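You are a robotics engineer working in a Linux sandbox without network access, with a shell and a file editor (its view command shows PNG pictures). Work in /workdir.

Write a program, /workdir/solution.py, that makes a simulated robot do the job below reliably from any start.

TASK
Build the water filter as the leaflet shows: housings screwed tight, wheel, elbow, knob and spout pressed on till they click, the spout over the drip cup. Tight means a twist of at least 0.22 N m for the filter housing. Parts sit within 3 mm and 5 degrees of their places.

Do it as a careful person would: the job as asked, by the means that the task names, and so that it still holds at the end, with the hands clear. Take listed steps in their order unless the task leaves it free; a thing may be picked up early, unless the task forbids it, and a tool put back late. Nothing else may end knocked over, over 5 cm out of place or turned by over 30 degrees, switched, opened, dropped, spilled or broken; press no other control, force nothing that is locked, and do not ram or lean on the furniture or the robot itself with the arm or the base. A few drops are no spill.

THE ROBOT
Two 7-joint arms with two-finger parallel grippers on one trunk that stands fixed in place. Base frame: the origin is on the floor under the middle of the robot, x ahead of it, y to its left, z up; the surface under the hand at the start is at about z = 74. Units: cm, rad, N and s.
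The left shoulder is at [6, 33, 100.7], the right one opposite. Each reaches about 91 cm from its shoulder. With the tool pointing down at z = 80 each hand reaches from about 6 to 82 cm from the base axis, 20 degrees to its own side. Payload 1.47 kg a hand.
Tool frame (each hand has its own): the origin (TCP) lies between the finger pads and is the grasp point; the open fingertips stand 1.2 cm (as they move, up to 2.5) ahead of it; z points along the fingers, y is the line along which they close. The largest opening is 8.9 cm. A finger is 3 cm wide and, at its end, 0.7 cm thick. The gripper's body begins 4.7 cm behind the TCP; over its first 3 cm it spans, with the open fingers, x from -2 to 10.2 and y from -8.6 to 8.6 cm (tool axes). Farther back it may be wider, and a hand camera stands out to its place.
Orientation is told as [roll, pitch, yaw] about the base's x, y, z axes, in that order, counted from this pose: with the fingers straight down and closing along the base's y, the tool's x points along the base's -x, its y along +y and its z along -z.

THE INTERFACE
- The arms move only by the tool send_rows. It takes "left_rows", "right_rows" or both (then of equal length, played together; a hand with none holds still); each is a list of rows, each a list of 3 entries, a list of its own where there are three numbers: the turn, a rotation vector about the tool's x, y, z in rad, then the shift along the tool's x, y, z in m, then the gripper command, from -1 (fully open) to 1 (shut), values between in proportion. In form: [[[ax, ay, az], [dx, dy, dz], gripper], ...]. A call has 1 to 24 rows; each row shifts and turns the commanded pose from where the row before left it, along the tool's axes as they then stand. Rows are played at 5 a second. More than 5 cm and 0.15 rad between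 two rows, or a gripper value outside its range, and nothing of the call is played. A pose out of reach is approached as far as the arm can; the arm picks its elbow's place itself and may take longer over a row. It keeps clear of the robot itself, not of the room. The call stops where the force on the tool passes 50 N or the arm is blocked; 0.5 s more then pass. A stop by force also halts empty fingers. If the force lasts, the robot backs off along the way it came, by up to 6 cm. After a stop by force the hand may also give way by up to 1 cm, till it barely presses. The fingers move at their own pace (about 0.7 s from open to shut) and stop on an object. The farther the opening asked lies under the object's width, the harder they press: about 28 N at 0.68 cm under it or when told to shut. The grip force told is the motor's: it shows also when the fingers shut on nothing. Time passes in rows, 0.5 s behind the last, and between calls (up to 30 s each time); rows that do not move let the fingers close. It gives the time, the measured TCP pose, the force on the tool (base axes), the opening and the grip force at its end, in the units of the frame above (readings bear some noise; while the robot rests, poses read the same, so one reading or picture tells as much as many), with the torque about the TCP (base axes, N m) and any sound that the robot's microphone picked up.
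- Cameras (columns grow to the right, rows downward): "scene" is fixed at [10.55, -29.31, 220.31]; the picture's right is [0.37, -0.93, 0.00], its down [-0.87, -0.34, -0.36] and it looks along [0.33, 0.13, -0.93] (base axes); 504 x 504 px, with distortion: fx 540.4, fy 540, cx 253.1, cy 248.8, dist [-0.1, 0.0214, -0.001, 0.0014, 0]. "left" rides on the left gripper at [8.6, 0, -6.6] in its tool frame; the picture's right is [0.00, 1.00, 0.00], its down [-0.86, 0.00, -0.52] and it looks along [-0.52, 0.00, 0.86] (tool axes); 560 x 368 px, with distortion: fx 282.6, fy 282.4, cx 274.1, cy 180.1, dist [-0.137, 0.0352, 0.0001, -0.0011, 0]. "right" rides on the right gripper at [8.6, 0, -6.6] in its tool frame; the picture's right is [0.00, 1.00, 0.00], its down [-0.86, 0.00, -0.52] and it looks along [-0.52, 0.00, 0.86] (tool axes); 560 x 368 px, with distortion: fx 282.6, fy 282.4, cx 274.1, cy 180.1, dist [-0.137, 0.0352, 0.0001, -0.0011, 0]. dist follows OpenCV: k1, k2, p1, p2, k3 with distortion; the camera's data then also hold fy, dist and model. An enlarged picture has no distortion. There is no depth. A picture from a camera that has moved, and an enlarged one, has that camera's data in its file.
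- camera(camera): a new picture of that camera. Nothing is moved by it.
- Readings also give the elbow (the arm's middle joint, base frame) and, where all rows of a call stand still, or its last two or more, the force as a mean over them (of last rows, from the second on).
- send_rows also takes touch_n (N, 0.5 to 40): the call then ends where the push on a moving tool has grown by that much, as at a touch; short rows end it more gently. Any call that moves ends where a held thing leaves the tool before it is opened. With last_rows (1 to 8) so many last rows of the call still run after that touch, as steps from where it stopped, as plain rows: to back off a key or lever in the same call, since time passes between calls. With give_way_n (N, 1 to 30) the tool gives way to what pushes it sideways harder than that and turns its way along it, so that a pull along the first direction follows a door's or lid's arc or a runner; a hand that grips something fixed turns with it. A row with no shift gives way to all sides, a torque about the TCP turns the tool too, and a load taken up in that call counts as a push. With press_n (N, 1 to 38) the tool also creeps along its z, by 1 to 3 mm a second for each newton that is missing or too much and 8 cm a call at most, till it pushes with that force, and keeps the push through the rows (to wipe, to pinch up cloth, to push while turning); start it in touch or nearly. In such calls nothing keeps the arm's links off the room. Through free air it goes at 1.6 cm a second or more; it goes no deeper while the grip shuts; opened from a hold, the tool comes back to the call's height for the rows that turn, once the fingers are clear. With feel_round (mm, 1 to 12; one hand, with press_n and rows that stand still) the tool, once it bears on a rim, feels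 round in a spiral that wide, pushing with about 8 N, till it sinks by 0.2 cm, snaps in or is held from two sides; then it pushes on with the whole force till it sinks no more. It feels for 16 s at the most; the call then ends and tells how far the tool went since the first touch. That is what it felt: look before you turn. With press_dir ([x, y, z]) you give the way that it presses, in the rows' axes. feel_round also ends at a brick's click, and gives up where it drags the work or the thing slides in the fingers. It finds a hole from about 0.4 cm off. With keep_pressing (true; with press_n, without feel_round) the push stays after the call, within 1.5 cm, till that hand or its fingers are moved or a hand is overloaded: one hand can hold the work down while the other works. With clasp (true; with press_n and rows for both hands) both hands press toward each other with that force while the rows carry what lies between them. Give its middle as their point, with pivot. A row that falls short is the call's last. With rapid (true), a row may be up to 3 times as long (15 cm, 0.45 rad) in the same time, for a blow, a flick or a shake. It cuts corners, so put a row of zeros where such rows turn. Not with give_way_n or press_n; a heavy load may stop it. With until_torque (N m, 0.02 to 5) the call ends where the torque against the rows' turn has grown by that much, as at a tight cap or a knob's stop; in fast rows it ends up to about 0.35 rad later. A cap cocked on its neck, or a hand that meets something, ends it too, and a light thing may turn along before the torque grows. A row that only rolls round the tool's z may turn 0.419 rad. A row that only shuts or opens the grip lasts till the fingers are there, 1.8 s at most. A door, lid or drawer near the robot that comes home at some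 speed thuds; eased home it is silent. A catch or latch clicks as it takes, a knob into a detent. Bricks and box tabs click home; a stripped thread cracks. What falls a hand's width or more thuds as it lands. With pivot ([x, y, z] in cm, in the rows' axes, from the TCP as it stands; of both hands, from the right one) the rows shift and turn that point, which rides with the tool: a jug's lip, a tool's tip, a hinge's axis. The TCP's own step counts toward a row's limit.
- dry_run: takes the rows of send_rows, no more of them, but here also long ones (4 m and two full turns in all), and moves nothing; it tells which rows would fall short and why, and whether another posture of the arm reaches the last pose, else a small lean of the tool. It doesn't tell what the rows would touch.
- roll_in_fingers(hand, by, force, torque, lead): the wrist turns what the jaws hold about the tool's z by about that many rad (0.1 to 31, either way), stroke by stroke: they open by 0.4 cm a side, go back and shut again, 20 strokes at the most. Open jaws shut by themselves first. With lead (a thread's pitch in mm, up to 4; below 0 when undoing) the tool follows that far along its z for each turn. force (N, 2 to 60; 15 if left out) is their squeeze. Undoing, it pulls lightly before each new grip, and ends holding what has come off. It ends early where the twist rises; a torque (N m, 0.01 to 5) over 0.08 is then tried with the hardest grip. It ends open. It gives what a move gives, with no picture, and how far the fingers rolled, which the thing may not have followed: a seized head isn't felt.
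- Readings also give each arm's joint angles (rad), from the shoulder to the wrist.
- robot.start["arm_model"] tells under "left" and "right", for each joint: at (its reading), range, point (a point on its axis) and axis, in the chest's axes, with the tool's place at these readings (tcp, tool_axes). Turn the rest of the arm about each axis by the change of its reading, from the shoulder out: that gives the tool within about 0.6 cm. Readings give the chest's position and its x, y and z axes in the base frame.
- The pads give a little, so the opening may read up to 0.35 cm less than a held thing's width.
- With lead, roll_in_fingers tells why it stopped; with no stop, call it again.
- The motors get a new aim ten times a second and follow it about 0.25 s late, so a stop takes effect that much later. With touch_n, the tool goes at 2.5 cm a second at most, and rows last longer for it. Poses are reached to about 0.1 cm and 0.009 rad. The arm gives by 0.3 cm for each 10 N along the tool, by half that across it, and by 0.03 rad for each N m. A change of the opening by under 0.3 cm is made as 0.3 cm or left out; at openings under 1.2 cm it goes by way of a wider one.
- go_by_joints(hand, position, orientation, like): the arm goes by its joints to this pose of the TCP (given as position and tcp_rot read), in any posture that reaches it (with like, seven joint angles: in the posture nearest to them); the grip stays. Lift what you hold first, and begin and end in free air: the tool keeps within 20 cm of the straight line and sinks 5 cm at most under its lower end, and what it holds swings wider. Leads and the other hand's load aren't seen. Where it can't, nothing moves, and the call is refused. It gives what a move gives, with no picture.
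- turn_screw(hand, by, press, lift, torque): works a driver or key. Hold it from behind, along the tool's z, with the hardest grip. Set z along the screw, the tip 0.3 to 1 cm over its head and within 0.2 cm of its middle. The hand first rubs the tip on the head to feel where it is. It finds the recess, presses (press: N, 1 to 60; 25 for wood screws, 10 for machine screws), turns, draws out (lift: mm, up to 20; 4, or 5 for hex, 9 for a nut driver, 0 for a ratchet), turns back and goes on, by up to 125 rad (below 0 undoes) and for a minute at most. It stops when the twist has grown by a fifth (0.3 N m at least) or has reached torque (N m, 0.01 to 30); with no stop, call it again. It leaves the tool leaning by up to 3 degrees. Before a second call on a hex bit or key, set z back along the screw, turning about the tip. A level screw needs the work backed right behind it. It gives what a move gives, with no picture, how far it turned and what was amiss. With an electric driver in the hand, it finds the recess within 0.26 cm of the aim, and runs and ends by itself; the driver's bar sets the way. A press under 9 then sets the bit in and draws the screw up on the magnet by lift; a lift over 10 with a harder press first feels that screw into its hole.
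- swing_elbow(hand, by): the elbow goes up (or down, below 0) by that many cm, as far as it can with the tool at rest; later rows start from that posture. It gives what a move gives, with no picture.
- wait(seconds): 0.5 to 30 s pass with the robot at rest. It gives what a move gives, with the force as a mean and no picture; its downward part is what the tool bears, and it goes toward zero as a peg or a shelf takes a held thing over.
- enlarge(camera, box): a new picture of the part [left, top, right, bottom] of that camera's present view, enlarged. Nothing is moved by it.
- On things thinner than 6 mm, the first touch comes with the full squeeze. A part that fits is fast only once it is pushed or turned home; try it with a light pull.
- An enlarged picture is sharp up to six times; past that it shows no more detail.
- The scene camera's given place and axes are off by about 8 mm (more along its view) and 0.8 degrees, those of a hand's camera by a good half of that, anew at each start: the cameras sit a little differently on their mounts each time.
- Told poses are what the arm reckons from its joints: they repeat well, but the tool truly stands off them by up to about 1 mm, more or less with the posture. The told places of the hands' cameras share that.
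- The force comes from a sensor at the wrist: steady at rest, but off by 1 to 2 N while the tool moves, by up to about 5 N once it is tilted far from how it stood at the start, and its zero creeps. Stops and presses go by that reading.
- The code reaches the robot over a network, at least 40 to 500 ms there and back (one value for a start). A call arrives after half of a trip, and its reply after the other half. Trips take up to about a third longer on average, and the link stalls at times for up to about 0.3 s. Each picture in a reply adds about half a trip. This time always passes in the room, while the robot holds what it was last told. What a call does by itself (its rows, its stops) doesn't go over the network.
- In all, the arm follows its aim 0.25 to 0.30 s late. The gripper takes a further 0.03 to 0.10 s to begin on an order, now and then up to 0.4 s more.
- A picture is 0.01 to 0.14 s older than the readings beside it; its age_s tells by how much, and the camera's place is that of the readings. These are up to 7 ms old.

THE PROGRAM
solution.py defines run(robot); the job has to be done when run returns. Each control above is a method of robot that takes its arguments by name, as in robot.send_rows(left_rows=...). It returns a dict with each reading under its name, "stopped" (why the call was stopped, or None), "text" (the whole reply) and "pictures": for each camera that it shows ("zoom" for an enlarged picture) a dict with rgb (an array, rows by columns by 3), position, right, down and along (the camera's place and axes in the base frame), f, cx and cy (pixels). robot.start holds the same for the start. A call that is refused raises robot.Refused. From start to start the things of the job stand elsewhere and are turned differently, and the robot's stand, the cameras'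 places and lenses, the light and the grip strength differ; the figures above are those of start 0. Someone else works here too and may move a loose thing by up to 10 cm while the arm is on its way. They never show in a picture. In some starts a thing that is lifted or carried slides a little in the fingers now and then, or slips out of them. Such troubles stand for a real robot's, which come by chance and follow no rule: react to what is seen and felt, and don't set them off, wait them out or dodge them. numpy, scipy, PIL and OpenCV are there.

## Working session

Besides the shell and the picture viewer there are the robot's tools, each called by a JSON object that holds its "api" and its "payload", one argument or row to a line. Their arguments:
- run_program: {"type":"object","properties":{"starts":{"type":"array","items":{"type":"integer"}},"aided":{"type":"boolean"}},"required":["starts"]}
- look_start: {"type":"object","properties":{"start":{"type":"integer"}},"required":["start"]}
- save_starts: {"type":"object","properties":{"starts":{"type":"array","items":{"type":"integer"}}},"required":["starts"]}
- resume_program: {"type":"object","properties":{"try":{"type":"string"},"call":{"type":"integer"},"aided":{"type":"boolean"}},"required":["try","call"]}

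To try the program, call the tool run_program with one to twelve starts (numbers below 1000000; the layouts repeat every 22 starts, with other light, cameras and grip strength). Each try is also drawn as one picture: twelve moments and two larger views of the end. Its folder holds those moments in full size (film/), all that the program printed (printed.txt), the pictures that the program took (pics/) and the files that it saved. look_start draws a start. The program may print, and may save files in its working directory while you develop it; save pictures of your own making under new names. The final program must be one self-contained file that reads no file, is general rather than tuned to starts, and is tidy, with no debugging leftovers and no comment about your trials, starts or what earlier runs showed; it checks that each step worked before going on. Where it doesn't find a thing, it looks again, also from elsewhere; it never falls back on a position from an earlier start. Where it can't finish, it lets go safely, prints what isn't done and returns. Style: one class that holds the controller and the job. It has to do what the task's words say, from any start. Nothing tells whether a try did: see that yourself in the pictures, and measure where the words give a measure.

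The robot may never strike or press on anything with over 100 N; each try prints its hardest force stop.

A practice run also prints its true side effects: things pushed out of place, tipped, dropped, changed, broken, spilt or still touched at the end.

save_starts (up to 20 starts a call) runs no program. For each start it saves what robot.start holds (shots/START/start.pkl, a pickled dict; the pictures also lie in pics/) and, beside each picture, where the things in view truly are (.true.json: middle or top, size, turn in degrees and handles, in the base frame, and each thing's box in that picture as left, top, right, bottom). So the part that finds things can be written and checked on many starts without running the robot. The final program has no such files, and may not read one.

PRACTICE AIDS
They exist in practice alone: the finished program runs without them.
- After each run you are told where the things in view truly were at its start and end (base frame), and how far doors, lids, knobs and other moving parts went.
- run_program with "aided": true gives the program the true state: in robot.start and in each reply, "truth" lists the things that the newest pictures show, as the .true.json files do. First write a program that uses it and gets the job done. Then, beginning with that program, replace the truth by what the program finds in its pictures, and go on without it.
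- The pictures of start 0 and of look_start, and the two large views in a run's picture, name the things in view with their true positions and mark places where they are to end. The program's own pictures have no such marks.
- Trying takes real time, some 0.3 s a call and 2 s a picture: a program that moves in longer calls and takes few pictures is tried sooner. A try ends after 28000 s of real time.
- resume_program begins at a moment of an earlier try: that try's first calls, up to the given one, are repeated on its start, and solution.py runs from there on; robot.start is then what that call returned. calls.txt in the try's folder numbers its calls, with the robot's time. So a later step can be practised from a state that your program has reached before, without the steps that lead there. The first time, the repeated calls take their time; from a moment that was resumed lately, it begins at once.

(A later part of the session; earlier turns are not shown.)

View /workdir/v/a.png

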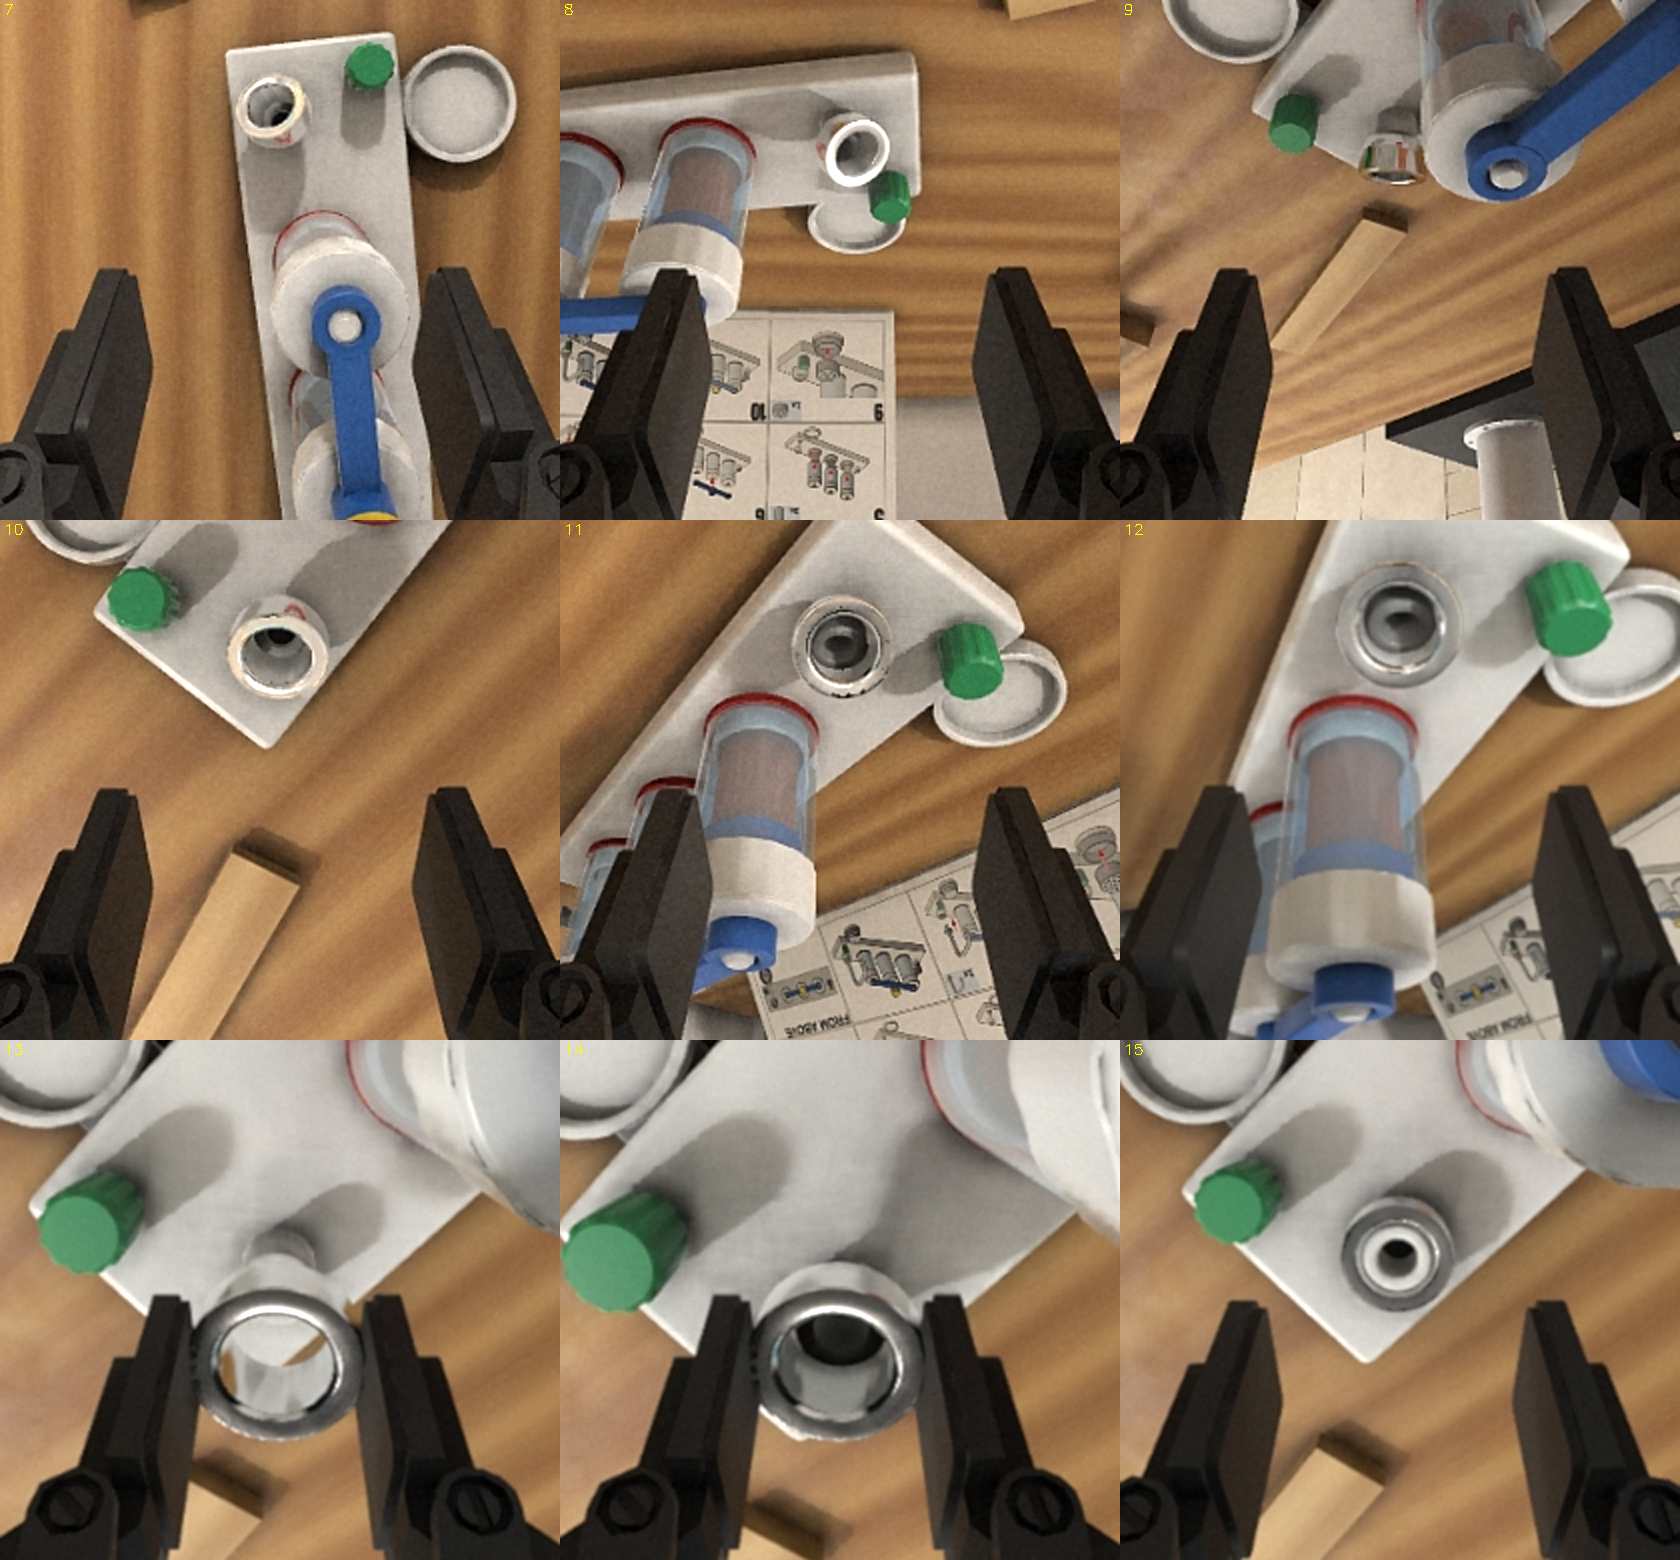

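```bash
cd /workdir; sed -n 1,330p src/c_vision.py
```

```text
# ---------------------------------------------------------------- pictures

def camera_of(picture):
    axes = np.column_stack([picture["right"], picture["down"], picture["along"]])
    return pose(picture["position"], Rotation.from_matrix(axes).as_matrix())


def tones_of(rgb):
    return np.log(np.float32(rgb) + 8) @ np.float32([[1 / 3, 1, -0.5], [1 / 3, 0, 1], [1 / 3, -1, -0.5]])


def lens_of(picture, tool):
    """A hand camera: its told place, its error there, and how like each colour its pixel values are."""
    tones = tones_of(picture["rgb"][::3, ::3].reshape(-1, 3))
    wood = np.median(tones[tones[:, 1] > np.percentile(tones[:, 1], 90) - 0.25], 0)
    tones = tones_of(np.indices((64, 64, 64)).reshape(3, -1).T * 4 + 1.5) - wood
    likeness = [np.exp(-0.5 * np.square((tones - mean) / deviation).sum(1)) for mean, deviation in COLOURS.values()]
    return SimpleNamespace(told=inverse(tool) @ camera_of(picture), error=np.zeros(6),
                           likeness=np.uint8(255 * np.column_stack(likeness)))


def view_of(picture, lens, tool, gap):
    """A picture with its told camera pose, its edge field and the part that the fingers leave clear."""
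    logs = np.log(cv2.GaussianBlur(picture["rgb"].astype(np.float32), (0, 0), 1.0) + 25)
    gx, gy = (cv2.Sobel(logs, cv2.CV_32F, dx, 1 - dx, scale=1 / 8) for dx in (1, 0))
    xx, xy, yy = ((a * b).mean(2) for a, b in ((gx, gx), (gx, gy), (gy, gy)))
    grain = np.float32(2.5 * np.median(xx + yy) + 1e-5)
    view = SimpleNamespace(rgb=cv2.GaussianBlur(picture["rgb"], (0, 0), 0.6), lens=lens, tool=tool, gap=gap, blockers=[],
                           edges=np.dstack([xx - yy, 2 * xy, xx + yy]) / grain, told=camera_of(picture),
                           dist=picture["dist"], focal=np.array([picture["f"], picture["fy"]]),
                           middle=np.array([picture["cx"], picture["cy"]]), clear=np.ones(logs.shape[:2], np.uint8))
    view.clear = clear_of(view, [(shape_of(fingers(gap)), tool)])
    return view


def clear_of(view, placed):
    """The view's mask of clear pixels, less those that the placed shapes cover."""
    covered = np.zeros_like(view.clear)
    for shape, frame in placed:
        for solid in shape.solids:
            outline = pixels_of(view, carry(frame, skin(shape_of([solid]), solid.half.max() / 2)))
            outline = outline[np.abs(outline).max(1) < 2000].round().astype(np.int32)
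            if len(outline):
                cv2.fillConvexPoly(covered, cv2.convexHull(outline), 1)
    return view.clear & cv2.erode(1 - covered, np.ones((7, 7)), borderValue=0)


def colours_at(view, pixels):
    """How like each of the colours the picture is at the pixels, from 0 to 255."""
    red, green, blue = np.moveaxis(sample(view.rgb, pixels).astype(np.int32) >> 2, -1, 0)
    return view.lens.likeness.take(red << 12 | green << 6 | blue, axis=0)


def camera_in(view):
    """Where the camera truly was, by what is known of its lens's place on the hand."""
    return view.told @ twisted(view.lens.error)


def pixels_of(view, points, camera=None):
    """Where points show in a view; those that it cannot show are put far outside it."""
    local = carry(inverse(camera_in(view) if camera is None else camera), points)
    x, y = np.moveaxis(local[..., :2] / local[..., 2:].clip(1e-3), -1, 0).clip(-50, 50)
    r2 = x * x + y * y
    k1, k2, p1, p2, _ = view.dist
    gain = 1 + r2 * (k1 + k2 * r2)
    bent = np.stack([x * gain + 2 * p1 * x * y + p2 * (r2 + 2 * x * x),
                     y * gain + 2 * p2 * x * y + p1 * (r2 + 2 * y * y)], -1)
    return np.where((r2 < 2.5)[..., None], bent * view.focal + view.middle, -1e4)


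def sample(image, pixels):
    grid = pixels.astype(np.float32)
    return cv2.remap(image, grid if grid.ndim == 3 else grid[None], None, cv2.INTER_LINEAR)


def unblocked(view, points):
    """Which points lie in the picture, with neither the fingers nor a known thing before them."""
    if not len(points):
        return np.zeros(0, bool)
    free = sample(view.clear, pixels_of(view, points))[0] > 0
    eye, middle = camera_in(view)[:3, 3], points.mean(0)
    sight = eye + np.linspace(0, 1, 30)[:, None] * (middle - eye)
    for shape, frame in view.blockers:
        back = inverse(frame)
        if distance_to(shape, carry(back, sight)).min() < np.linalg.norm(points - middle, axis=1).max() + 1:
            free &= ~hidden(shape, carry(back, points), carry(back, eye), -0.08)
    return free


def visible_edges(view, shape, frame, spacing):
    """The shape's edges that this view should show: points, pixels and picture normals."""
    eye = carry(inverse(frame), camera_in(view)[:3, 3])
    if spacing not in shape.creases:
        shape.creases[spacing] = creases(shape, spacing)
    points, tangents = (np.vstack(pair) for pair in zip(shape.creases[spacing], limbs(shape, eye, spacing)))
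    shown = ~hidden(shape, points, eye)
    points, tangents = carry(frame, points[shown]), tangents[shown] @ frame[:3, :3].T
    pixels = pixels_of(view, points)
    ahead = pixels_of(view, points + 0.01 * tangents) - pixels
    shown = unblocked(view, points)
    return points[shown], pixels[shown], unit(ahead[shown])[:, ::-1] * [1, -1]


def finger_edges(view):
    """The outlines of both fingertips in a view: points, pixels and picture normals."""
    points = FINGER_OUTLINE + (0, view.gap / 2, fingertip(view.gap))
    points = carry(view.tool, np.vstack([points, points * (1, -1, 1)]))
    pixels = pixels_of(view, points)
    return points, pixels, unit(np.gradient(pixels.reshape(8, -1, 2), axis=1)).reshape(-1, 2)[:, ::-1] * [1, -1]


def edge_strength(view, pixels, normals):
    """Contrast across the normals, and all contrast, in units of the picture's grain."""
    field = sample(view.edges, pixels)
    nx, ny = normals[:, :1], normals[:, 1:]
    return field[..., 0] * (nx * nx - ny * ny) + field[..., 1] * 2 * nx * ny, field[..., 2]


def edge_agreement(view, pixels, normals):
    across, total = edge_strength(view, pixels, normals)
    return across / (total + 3)


def edge_match(view, pixels, normals):
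    """How plainly an edge shows at or next to each pixel, from 0 to 1."""
    return edge_agreement(view, pixels[:, None] + np.array([-1, 0, 1])[:, None] * normals[:, None], normals).max(1)


def nudged(frame, twist, pivot):
    """The frame after a shift twist[:3] and a turn twist[3:] about the pivot."""
    return pose(pivot + twist[:3], turn(twist[3:])) @ pose(-pivot) @ frame


def fit_edges(views, shape, frame, freedoms, reach, spacing=0.25, lenses=()):
    """Moves a pose till the shape's edges lie on those in the views.

    freedoms are twists about the shape's middle, each as long as the pose may be off that way;
    reach is how far edges are sought. The places of the given lenses on their hands are fitted too,
    and once they are near, to the fingers as well.
    Returns the pose and the share of edge points that found an edge.
    """
    freedoms = np.reshape(freedoms, (-1, 6))
    start, pivot = frame, carry(frame, shape.frames[:, :3, 3].mean(0))
    own, play = len(freedoms), np.array([0.45] * 3 + [0.007] * 3)
    values = np.concatenate([np.zeros(own), *(lens.error / play for lens in lenses)])
    for width in reach * np.array([1, 0.5, 0.25, 0.12]):
        rows, offsets, strengths, scales = [], [], [], []
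        for view, on_fingers in product(views, (False, True) if lenses and reach < 0.5 else [False]):
            points, pixels, normals = finger_edges(view) if on_fingers else visible_edges(view, shape, frame, spacing)
            if len(points) < 5:
                continue
            scale = view.focal[0] / np.linalg.norm(points - camera_in(view)[:3, 3], axis=1).mean()
            moved = [pixels if on_fingers else pixels_of(view, carry(nudged(np.eye(4), 1e-3 * twist, pivot), points))
                     for twist in freedoms]
            moved += [pixels_of(view, points, camera_in(view) @ twisted(1e-3 * twist)) if lens is view.lens else pixels
                      for lens in lenses for twist in np.diag(play)]
            rows.append(np.stack([((m - pixels) * normals).sum(1) for m in moved], 1) * 1e3 / scale)
            steps = np.linspace(-1, 1, 41) * max(2.5 * width * scale, 4)
            across = edge_strength(view, pixels[:, None] + steps[:, None] * normals[:, None], normals)[0]
            before, peak, after = across[:, :-2], across[:, 1:-1], across[:, 2:]
            fine = 0.5 * (before - after) / np.minimum(before - 2 * peak + after, -1e-6)
            offsets.append((steps[1:-1] + fine.clip(-1, 1) * (steps[1] - steps[0])) / scale)
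            strengths.append(np.where((peak > before) & (peak >= after), peak.clip(0) / (peak.clip(0) + 8), 0))
            scales.append(np.full((len(points), 1), max(width, 0.7 / scale, 0.03)))
        if not rows:
            return start, 0.0
        rows, offsets, strengths, scales = (np.vstack(v) for v in (rows, offsets, strengths, scales))
        change = np.zeros_like(values)
        for _ in range(6):
            weights = strengths * np.exp(-0.5 * ((offsets - (rows @ change)[:, None]) / scales) ** 2)
            found = weights.max(1)
            goal = (weights ** 2 * offsets).sum(1) / ((weights ** 2).sum(1) + 1e-9)
            trust = found / (found + 0.25) / scales[:, 0] ** 2 * spacing / 2
            change = np.linalg.solve(rows.T @ (rows * trust[:, None]) + np.eye(len(values)),
                                     rows.T @ (goal * trust) - values)
        values += change
        frame = nudged(start, values[:own] @ freedoms, pivot)
        for lens, error in zip(lenses, values[own:].reshape(-1, 6)):
            lens.error = error * play
    return frame, found.mean()


def freedoms_of(shifts=(), turns=()):
    return [np.r_[s, 0, 0, 0] for s in shifts] + [np.r_[0, 0, 0, t] for t in turns]


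def swivel_of(shape, frame):
    """The freedom of a standing shape to turn about its own axis."""
    return np.r_[np.cross(Z, frame[:3, :3] @ shape.frames[:, :3, 3].mean(0)), Z]


# ---------------------------------------------------------------- finding things

MAP_LOW, MAP_CELL, MAP_SIZE = np.array([22.0, -72.0]), 0.4, (211, 341)
MAP_INDICES = np.moveaxis(np.indices(MAP_SIZE), 0, -1)
MAP = MAP_LOW + MAP_CELL * MAP_INDICES
FLOOR_LOW, FLOOR_CELL, FLOOR_SIZE = np.array([-30.0, -90.0]), 0.25, np.array([560, 720])


def cells_of(points):
    cells = ((points[..., :2] - FLOOR_LOW) / FLOOR_CELL).astype(int).clip(0, FLOOR_SIZE - 1)
    return cells[..., 0], cells[..., 1]


def from_above(view, height):
    """Where the map's cells show in the view, at a height over the table, and how steeply."""
    knots = np.insert(MAP[::5, ::5], 2, TABLE + height, -1)
    found = np.dstack([pixels_of(view, knots), unit(camera_in(view)[:3, 3] - knots)[..., 2]])
    found = sample(np.float32(found), MAP_INDICES[..., ::-1] / 5)
    return found[..., :2], found[..., 2]


def map_cells(points):
    cells = np.round((points[..., :2] - MAP_LOW) / MAP_CELL).astype(int).clip(0, np.subtract(MAP_SIZE, 1))
    return cells[..., 0], cells[..., 1]


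def unexplained(view, things, room):
    """The view's mask of pixels that show neither fingers, nor known things, nor the room."""
    rows, columns = view.clear.shape
    pixels = np.moveaxis(np.mgrid[2:columns:4, 2:rows:4], 0, -1).swapaxes(0, 1)
    rays = cv2.undistortPoints(((pixels - view.middle) / view.focal).reshape(-1, 1, 2), np.eye(3), np.array(view.dist))
    camera = camera_in(view)
    rays = np.insert(rays.reshape(pixels.shape), 2, 1, -1) @ camera[:3, :3].T
    open_table = room[map_cells(camera[:3, 3] + rays * (TABLE - camera[2, 3]) / rays[..., 2:].clip(None, -0.01))] == 0
    open_table = cv2.resize(np.uint8(open_table), (columns, rows), interpolation=cv2.INTER_NEAREST)
    return open_table & clear_of(view, [(thing.kind.shape, thing.frame) for thing in things])


def colour_maps(views, things, room):
    """A function that gives, for a height, the views' mean likeness of each map cell to each colour."""
    masks = [unexplained(view, things, cv2.erode(room, square(7))) for view in views]

    @cache
    def maps_at(height):
        total, weights = 0, 0.15
        for view, mask in zip(views, masks):
            pixels, steepness = from_above(view, height)
            weight = sample(mask, pixels) * steepness ** 3
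            total, weights = total + colours_at(view, pixels) * weight[..., None], weights + weight
        return np.moveaxis(total / weights[..., None], -1, 0).astype(np.uint8, order="C")
    return maps_at


def template_of(kind, rest):
    """Points on a resting thing's top and underside, and points round it, with colours and weights."""
    points = carry(rest, kind.shape.skin)
    order = np.argsort(points[:, 2])
    low = points[:, :2].min(0) - 2
    cells = np.round((points[:, :2] - low) / 0.25).astype(int)
    top, bottom = np.full((2, *cells.max(0) + 9), -1)
    top[tuple(cells[order].T)], bottom[tuple(cells[order[::-1]].T)] = order, order[::-1]
    inside, outside = (0.25 * cv2.distanceTransform(np.uint8(mask), cv2.DIST_L2, 3) for mask in (top >= 0, top < 0))
    shuffled, core = np.random.default_rng(0).permutation, inside >= min(0.45, inside.max())
    own = shuffled(np.r_[top[core], top[core], bottom[core]])[:int(14 + 1.2 * core.sum() ** 0.5)]
    around = low + 0.25 * shuffled(np.argwhere((outside > 0.7) & (outside < 1.3)))[:len(own)]
    return (np.vstack([points[own], np.c_[around, points[own, 2]]]), np.tile(kind.shape.tints[own], 2),
            np.repeat([1, -0.7], len(own)) / len(own))


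def is_round(kind, frame):
    return kind.symmetry > 2 and abs(frame[2, 2]) > 0.99


def proposals(maps_at, kind, rests, allowed):
    """For each spot where the colours fit a kind of thing, best first: its cell and likely poses."""
    scores, poses = [], []
    for rest in rests:
        points, tints, weights = template_of(kind, rest)
        middle = points[weights > 0].mean(0) * [1, 1, 0]
        sector = 2 * np.pi / (kind.symmetry if rest[2, 2] > 0.99 else 1)
        step = np.clip(2.6 / np.ptp(points, axis=0).max(), 0.07, 0.4)
        for yaw in [0] if is_round(kind, rest) else np.arange(0, sector, step):
            placing = yawed((0, 0, 0), yaw) @ pose(-middle)
            corners = 60 - np.round(carry(placing, points)[:, :2] / MAP_CELL).astype(int)
            score = np.zeros(np.add(MAP_SIZE, 120), np.float32)
            for (x, y), height, tint, weight in zip(corners, points[:, 2], tints, np.float32(weights)):
                score[x:x + MAP_SIZE[0], y:y + MAP_SIZE[1]] += maps_at(round(height))[tint] * weight
            scores.append(np.uint8(score[60:-60, 60:-60].clip(0)))
            poses.append(placing @ rest)
    scores = np.array(scores)
    best = cv2.blur(np.float32(scores.max(0)), (2, 2))
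    peaks = np.argwhere((best == cv2.dilate(best, square(3))) & allowed & (best > 10))
    for x, y in sorted(peaks, key=lambda cell: -best[tuple(cell)]):
        chosen = []
        for index in np.argsort(-scores[:, max(x - 1, 0):x + 2, max(y - 1, 0):y + 2].max((1, 2)).astype(int)):
            frame = shifted(poses[index], (*MAP[x, y], TABLE))
            if is_round(kind, frame) or len(chosen) < 8 and all(np.abs(frame - other).max() > 0.55 for other in chosen):
                chosen.append(frame)
        yield (x, y), chosen


def faces_shown(view, kind, frame):
    """The indices of some of the points on a thing's skin that the view should show."""
    eye, points = carry(inverse(frame), camera_in(view)[:3, 3]), kind.shape.skin[:200 + len(kind.shape.skin) // 50]
    return np.flatnonzero(~hidden(kind.shape, points, eye) & unblocked(view, carry(frame, points)))


def weakest_way(matches, normals):
    """How well edges match in the direction in which they match least; a few straight lines suit many an outline."""
    shares = (normals @ [np.cos(EIGHTHS / 2), np.sin(EIGHTHS / 2)]) ** 2
    return ((matches @ shares + matches.mean()) / (shares.sum(0) + 1)).min()


def agreement(views, kind, frame, is_wary=False):
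    """How well the views bear out a thing at this pose, by its colours and its edges, from 0 to 1.

    In a wary search, edges have to show in all directions.
    """
    scores, weights = [], []
    for view in views:
        _, pixels, normals = visible_edges(view, kind.shape, frame, 0.3)
        shown = faces_shown(view, kind, frame)
        if len(pixels) > 8 and len(shown) > 5:
            likeness = colours_at(view, pixels_of(view, carry(frame, kind.shape.skin[shown])))[0]
            likeness = likeness[np.arange(len(shown)), kind.shape.tints[shown]]
            matches = edge_match(view, pixels, normals)
            scores.append([likeness.mean() / 255, matches.mean(), weakest_way(matches, normals)])
            weights.append(len(pixels) / np.linalg.norm((view.told - frame)[:3, 3]))
    colour, edges, weakest = np.average(scores, 0, weights) if scores else (0, 0, 0)
    return min(colour / 0.35, 1) * (min(edges, weakest / 0.6) if is_wary else edges)


def best_views(views, frame, kind, count=3):
    """The views that show most of a thing, from nearest and from unlike sides."""
    points = carry(frame, kind.shape.skin[:30])
    sights = np.array([view.told[:3, 3] for view in views]) - points[0]
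    worth = np.array([unblocked(view, points).mean() ** 2 for view in views]) / np.linalg.norm(sights, axis=1)
```

```bash
cd /workdir; for d in runs/063_*; do grep -A1 "PLACED spout collar" $d/out.txt | tr '\n' ' ' | cut -c1-200; echo; done; sed -n 1,60p runs/066_start121/out.txt | cut -c1-200; cat dev/chk.py
```

```text
    PLACED spout collar [13.57  1.96  2.57] tilt 0.6 yaw 165.0 0.63     TRUE [13.4   2.15  3.8 ] z [2.8 4.7] tilt 0 yaw 208.0 

    PLACED spout collar [13.68  2.01  3.05] tilt 1.1 yaw -135.0 0.77     TRUE [13.61  1.79  3.8 ] z [2.8 4.7] tilt 0 yaw 29.0 

    PLACED spout collar [13.58  1.99  2.35] tilt 0.8 yaw 60.0 0.81     TRUE [13.71  1.99  3.8 ] z [2.8 4.7] tilt 0 yaw 12.0 

    PLACED spout collar [13.55  1.99  2.77] tilt 1.9 yaw -30.0 0.82     TRUE [13.61  2.03  3.8 ] z [2.8 4.7] tilt 0 yaw 220.0 

    PLACED spout collar [13.51  2.12  2.69] tilt 0.1 yaw -135.0 0.7     TRUE [13.59  2.14  3.8 ] z [2.8 4.7] tilt 0 yaw 129.0 

    PLACED spout collar [13.52  2.04  2.96] tilt 1.7 yaw 15.0 0.81     TRUE [13.67  1.92  3.8 ] z [2.8 4.7] tilt 0 yaw 17.0 

    PLACED spout collar [13.61  2.03  2.8 ] tilt 1.2 yaw 165.0 0.69     TRUE [13.6   1.85  3.8 ] z [2.8 4.7] tilt 0 yaw 208.0 

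    PLACED spout collar [13.47  1.99  2.92] tilt 2.5 yaw -30.0 0.85     TRUE [13.5   2.05  3.8 ] z [2.8 4.7] tilt 0 yaw 158.0 

    PLACED spout collar [13.69  2.    3.05] tilt 0.8 yaw -135.0 0.79     TRUE [13.6   1.95  3.8 ] z [2.8 4.7] tilt 0 yaw 124.0 

    PLACED spout collar [13.54  2.03  2.95] tilt 2.0 yaw -30.0 0.81     TRUE [13.6   2.05  3.8 ] z [2.8 4.7] tilt 0 yaw 312.0 

    restored /workdir/ck/31_36_102_59_-11_98_1183.gz 31_35_102_59_-11_98_1184
    TAKE spout collar right cost 3.6 lean 15 w 3.54 [ 83.68 -44.44  74.  ]
447 send r  p [ 59.12 -10.71  98.24] F [0.8 0.7 0.6] M [-0.12  0.12  0.01] g 5.92 0.0 
    route right 114
448 go_b r  p [ 71.24 -27.51  98.99] F [0.9 0.8 0.5] M [-0.13  0.14  0.  ] g 5.96 0.0 
449 go_b r  p [ 83.26 -44.4   84.04] F [0.8 1.  0.4] M [-0.15  0.13 -0.05] g 5.92 0.0 
450 pic 0 right
    refit spout collar [-0.08  0.07  0.  ] 0.89
451 send r {'touch_n': 12} p [ 83.1  -44.16  80.5 ] F [1.  0.7 0.5] M [-0.1   0.15 -0.02] g 5.92 0.1 
452 send r {'touch_n': 6} p [ 83.17 -44.27  76.99] F [0.7 0.8 0.6] M [-0.1   0.12 -0.03] g 5.92 0.1 
453 send r  p [ 83.16 -44.27  76.97] F [0.7 0.8 0.5] M [-0.12  0.11 -0.03] g 3.52 27.2 
454 send r {'touch_n': 15} p [ 83.17 -44.26  83.98] F [0.8 0.5 0. ] M [-0.08  0.11 -0.02] g 3.52 27.4 
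    route right 392
455 go_b r  p [ 73.52 -33.11  95.29] F [0.6 1.1 0.2] M [-0.16  0.09 -0.02] g 3.52 28.0 
456 go_b r  p [47.51  2.12 96.06] F [1.  0.7 0.5] M [-0.13  0.14  0.03] g 3.52 27.9 
457 go_b r  p [44.46 -0.14 80.24] F [1.  0.7 0.1] M [-0.14  0.11  0.05] g 3.52 28.0 
458 send r  p [44.47 -0.15 80.26] F [1.  0.7 0.6] M [-0.11  0.12  0.04] g 5.04 0.1 
    route right 154
459 go_b r  p [37.85  2.24 85.3 ] F [0.7 0.4 0.5] M [-0.06  0.09  0.  ] g 5.04 0.1 
460 go_b r  p [55.17  4.74 84.45] F [0.8 0.7 0.5] M [-0.1   0.12 -0.03] g 5.04 0.0 
    FORCED DROP 0
    FAILURE the spout collar left the fingers
461 send r  p [55.15  4.77 84.48] F [0.8 0.8 0.5] M [-0.11  0.12 -0.03] g 5.84 0.1 
462 send r {'touch_n': 15} p [55.18  4.8  91.5 ] F [0.7 0.6 0.6] M [-0.08  0.1  -0.03] g 5.84 0.1 
    route right 32
463 go_b r  p [51.65  8.24 98.28] F [0.7 0.9 0.7] M [-0.1   0.12 -0.07] g 5.8 0.1 
464 pic 1 right
    route right 144
465 go_b r  p [ 45.63   4.66 110.57] F [0.7 1.1 0.6] M [-0.14  0.11 -0.04] g 5.84 0.1 
466 go_b r  p [48.18 11.71 96.56] F [0.7 1.2 0.6] M [-0.14  0.11 -0.04] g 5.84 0.0 
467 pic 2 right
    route right 69
468 go_b r  p [ 45.62   4.61 110.47] F [0.7 0.7 0.4] M [-0.1   0.09 -0.05] g 5.8 0.0 
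469 go_b r  p [57.    6.54 98.71] F [0.8 0.8 0.5] M [-0.12  0.11  0.  ] g 5.84 0.1 
470 pic 3 right
    refit base [-0.02 -0.03  0.  ] 0.78
    refit drip cup [-0.01 -0.07  0.  ] 0.66
    refit drip grid [0.04 0.02 0.  ] 0.75
    FALLEN spout collar [65.7   7.   75.85] tilt 39.0 0.36 flat False reach 14
    TRUE ([47.5, 2.6, 94.1], 17) ([44.0, 0.0, 78.3], 0) ([42.7, -4.8, 75.0], 180)
    found spout collar (42.3 -5.1 74.0) up 1.0 s 0.78
    route right 54
471 go_b r  p [42.36 -0.06 85.99] F [0.8 0.5 0.4] M [-0.04  0.1  -0.05] g 5.84 0.0 
472 pic 4 right
    route right 34
473 go_b r  p [42.93  1.15 85.43] F [0.8 0.9 0.6] M [-0.07  0.09 -0.06] g 5.84 0.1 
474 pic 5 right
    FALLEN spout collar [42.62 -4.89 74.96] tilt 0.0 0.83 flat True reach 3
    TRUE ([47.5, 2.6, 94.1], 17) ([44.0, 0.0, 78.3], 0) ([42.7, -4.8, 75.0], 180)
    TAKE spout collar right cost 2.4 lean 0 w 3.54 [42.62 -4.89 74.  ]
475 send r  p [42.92  1.14 85.43] F [0.9 1.  0.6] M [-0.09  0.1  -0.07] g 5.84 0.1 
    route right 63
476 go_b r  p [42.64 -4.91 83.74] F [1.  0.9 0.6] M [-0.14  0.13  0.  ] g 5.84 0.1 
477 pic 6 right
    refit spout collar [ 0.09 -0.27  0.  ] 0.77
478 send r {'touch_n': 12} p [42.74 -5.15 80.16] F [0.8 0.8 0.5] M [-0.13  0.11  0.  ] g 5.84 0.0 
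479 send r {'touch_n': 6} p [42.72 -5.15 76.64] F [1.  1.  0.7] M [-0.15  0.14  0.  ] g 5.8 0.1 
480 send r  p [42.71 -5.15 76.65] F [1.2 1.  0.9] M [-0.15  0.17  0.  ] g 3.6 27.9 
481 send r {'touch_n': 15} p [42.74 -5.15 83.73] F [1.  0.8 0.3] M [-0.13  0.14  0.  ] g 3.6 28.0 
    route right 105
from lib import *
for d in sorted(glob.glob('/workdir/runs/%s_*'%sys.argv[1])):
    P=pickle.load(open(d+'/log.pkl','rb'))['pics'];T=[t for e in P[-3:] for t in e['truth'] or []]
    if not T:continue
    b=[t for t in T if 'filter base' in t['name']][-1];B=yawed((*b['centre'][:2],TABLE),np.radians(b['yaw']))@pose((0,3.55,0));bad=[]
    for st in SEATS:
        k=st.kind;s=k.shape.skin;mid=carry(st.frame,(s.min(0)+s.max(0))/2)
        c=[(np.linalg.norm(carry(inverse(B),t['centre'])-mid),t) for t in T if t['name'].endswith(k.name)]
        e,t=min(c,key=lambda p:p[0],default=(99,None))
        yaw=t and k.symmetry==1 and abs((t['yaw']-b['yaw']+180)%360-180)
        if e>.33 or t['tilt']%180>3 or yaw>3:bad.append('%s %.1f %s'%(k.name,e,t and (carry(inverse(B),t['centre'])-mid).round(1)),)
        if t and (t['tilt']>3 or yaw>3):bad.append('%s tilt %s yaw %s'%(k.name,t['tilt'],yaw))
    print(d[-12:],bad)
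```

```bash
cd /workdir; sed -n 330,480p src/c_vision.py; cd dev; python pv.py 066_start121 "[0,3,4,5,6,13]" 3 rc
```

```text
    worth = np.array([unblocked(view, points).mean() ** 2 for view in views]) / np.linalg.norm(sights, axis=1)
    chosen = []
    while len(chosen) < count and worth.max() > 0:
        chosen.append(views[worth.argmax()])
        worth *= (np.linalg.norm(unit(sights) - unit(sights[worth.argmax()]), axis=1) / 0.6).clip(0, 1) ** 0.7
    return chosen


def square(size):
    return np.ones((2 * round(size / MAP_CELL / 2) + 1,) * 2, np.uint8)


def bare_table(views, things=()):
    """Which map cells some view shows as wood, and which ones the things hide in all views."""
    wood, framed, seen = np.zeros((3, *MAP_SIZE), bool)
    for view in views:
        pixels, steepness = from_above(view, 0)
        clear = clear_of(view, [(thing.kind.shape, thing.frame) for thing in things])
        shown = (sample(view.clear, pixels) > 0) & (steepness > 0.45)
        wood |= shown & (colours_at(view, pixels)[..., 0] > 70)
        framed, seen = framed | shown, seen | shown & (sample(clear, pixels) > 0)
    return cv2.morphologyEx(np.uint8(wood), cv2.MORPH_OPEN, square(0.8)) > 0, framed & ~seen


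def room_of(wood):
    """Heights over the table of the walls and of the leaflets that lean in front of the back wall."""
    broad = cv2.morphologyEx(np.uint8(wood), cv2.MORPH_OPEN, square(3)) > 0
    x, y = np.moveaxis(MAP, -1, 0)
    right = np.percentile(np.where(broad, y, 0).min(1)[broad.any(1)], 25)
    back = np.percentile(np.where(broad, x, 0).max(0)[broad.any(0)], 85)
    walls = (y < right) | (x > back)
    covered = cv2.morphologyEx(np.uint8(~wood & ~walls & (x > back - 24)), cv2.MORPH_OPEN, square(13)) > 0
    depth = np.cumsum(covered, 0) * MAP_CELL
    return np.where(walls, 130, np.where(depth > 0, (1 + 2.5 * depth).clip(None, 30), 0)).astype(np.float32)


def searched(views, kind, frame, shifts, turns):
    """The pose, among these small changes of it, at which the thing's edges are best borne out; and how well."""
    pivot = carry(frame, kind.middle)
    scores, count = np.zeros((len(turns), len(shifts))) - 0.3 * np.linalg.norm(shifts, axis=1), 20
    for view in views:
        points, pixels, normals = visible_edges(view, kind.shape, frame, kind.shape.half.max() ** 0.5 / 4)
        if len(points) > 8:
            moves = pixels_of(view, points.mean(0) + shifts) - pixels_of(view, points.mean(0))
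            count += len(points)
            for index, twist in enumerate(turns):
                turned = pixels_of(view, carry(nudged(np.eye(4), np.r_[0, 0, 0, twist], pivot), points))
                scores[index] += edge_agreement(view, turned[:, None] + moves, normals).sum(0)
    index, shift = np.unravel_index(scores.argmax(), scores.shape)
    return nudged(frame, np.r_[shifts[shift], turns[index]], pivot), scores.max() / count


def grid_of(reach, step, first=X, second=Y):
    steps = np.arange(-round(reach / step), round(reach / step) + 1) * step
    return np.array([a * first + b * second for a in steps for b in steps if np.hypot(a, b) < reach + step / 2])


def settled(views, kind, frames, reach):
    """The pose, near one of these, at which a thing rests in the views; and how well they bear it out."""
    views, shifts = best_views(views, frames[0], kind), grid_of(reach, 0.25)
    step = min(0.8 / np.ptp(kind.shape.skin[:200], axis=0).max(), 0.14)
    rough = [searched(views, kind, frame, shifts, np.outer([0] if is_round(kind, frame) else range(-2, 3), Z * step))
             for frame in frames]
    fits = []
    for frame, _ in sorted(rough, key=lambda pair: -pair[1])[:2]:
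        freedoms = freedoms_of([0.3 * X, 0.3 * Y], [] if is_round(kind, frame) else [Z * step])
        frame = fit_edges(views, kind.shape, frame, freedoms, 0.25, kind.shape.half.max() ** 0.5 / 6)[0]
        fits.append((frame, agreement(views, kind, frame, True)))
    return max(fits, key=lambda pair: pair[1] + 0.03 * (is_upright(pair[0]) and pair[0][2, 3] > TABLE + 0.5))


def footprints(things, margin):
    """The map cells that the things stand over, or within the margin of."""
    covered = np.zeros(MAP_SIZE, np.uint8)
    for thing in things:
        covered[map_cells(carry(thing.frame, thing.kind.shape.skin))] = 1
    return cv2.dilate(covered, square(2 * margin)) > 0


SURE, FAIR, LIKELY = 0.5, 0.36, 0.28


def find(views, maps_at, kind, count, allowed, tumbled=False):
    """The likely places of things of a kind, the surest first; the search ends once count are sure."""
    tried, taken = [], ~allowed
    for cell, frames in proposals(maps_at, kind, kind.rests + kind.raised + kind.tumbles * tumbled, allowed):
        if taken[cell]:
            continue
        tried.append(thing_at(kind, *settled(views, kind, frames, 1.25)))
        if tried[-1].score > SURE:
            taken = taken | footprints(tried[-1:], 1.2)
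        if sum(thing.score > SURE for thing in tried) == count or len(tried) == 25:
            break
    return sorted((thing for thing in tried if thing.score > LIKELY), key=lambda thing: -thing.score)


def overlaps(thing, things):
    """Whether a thing would stand in the same place as one of the others."""
    points = carry(thing.frame, thing.kind.shape.skin[:200])
    return any(np.mean(distance_to(other.kind.shape, carry(inverse(other.frame), points)) < 0.3) > 0.25 for other in things)


def middle_of(thing):
    return carry(thing.frame, thing.kind.middle)


def spread(frames, points):
    return points @ frames[:, :3, :3].swapaxes(1, 2) + frames[:, None, :3, 3]


# ---------------------------------------------------------------- finding what has fallen

def outlines_of(kind, random):
    """For many lines of sight, some edge points with their tangents and some face points that show along it."""
    sights, rows = unit(random.normal(size=(400, 3))), []
    rims = creases(kind.shape, 0.15)
    for eye in kind.middle + 30 * sights:
        points, tangents = (np.vstack(pair) for pair in zip(rims, limbs(kind.shape, eye, 0.15)))
        edges = np.flatnonzero(~hidden(kind.shape, points, eye))
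        edges = edges[np.linspace(0, len(edges) - 1, 36).astype(int)]
        faces = np.resize(np.flatnonzero(~hidden(kind.shape, kind.shape.skin[:150], eye)), 12)
        rows.append((np.vstack([points[edges], kind.shape.skin[faces]]), tangents[edges], kind.shape.tints[faces]))
    return sights, *(np.array(column) for column in zip(*rows))


def novelty_of(view):
    """For each pixel: the edge there unless it is a known thing's, how far the view is free, and if the edge counts."""
    known, depth = np.zeros_like(view.clear), np.where(view.clear, 200, 0).astype(np.float32)
    blockers, camera = view.blockers, camera_in(view)
    for shape, frame in blockers:
        points = carry(frame, shape.skin)
        pixels = pixels_of(view, points).round().astype(int)
        shown = ((pixels >= 0) & (pixels < known.shape[::-1])).all(1)
        np.minimum.at(depth, tuple(pixels[shown].T[::-1]), np.float32((points[shown] - camera[:3, 3]) @ camera[:3, 2]))
        if shown.any():
            known[tuple(visible_edges(view, shape, frame, 0.1)[1].astype(int).T[::-1])] = 1
    fresh = 1 - cv2.dilate(known, np.ones((4, 4)))
    edges = view.edges[..., :2] / (view.edges[..., 2:] + 3) * fresh[..., None]
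    return edges, cv2.morphologyEx(depth, cv2.MORPH_OPEN, np.ones((4, 4))), fresh


def evidence(view, field, outlines, frames):
    """How much a view speaks for a thing at each of many poses, by its colours and the unexplained edges."""
    sights, points, tangents, tints = outlines
    frames = inverse(camera_in(view)) @ frames
    nearest = (-frames[:, None, :3, 3] @ frames[:, :3, :3] @ sights.T)[:, 0].argmax(1)
    points, tangents = spread(frames, points[nearest]), tangents[nearest] @ frames[:, :3, :3].swapaxes(1, 2)
    pixels, count = pixels_of(view, points, np.eye(4)), tangents.shape[1]
    straight, slanted, depth, fresh = np.moveaxis(sample(field, pixels), -1, 0)
    shown = points[..., 2] < depth + 0.5
    along = tangents[..., :2] - tangents[..., 2:] * points[:, :count, :2] / points[:, :count, 2:]
```

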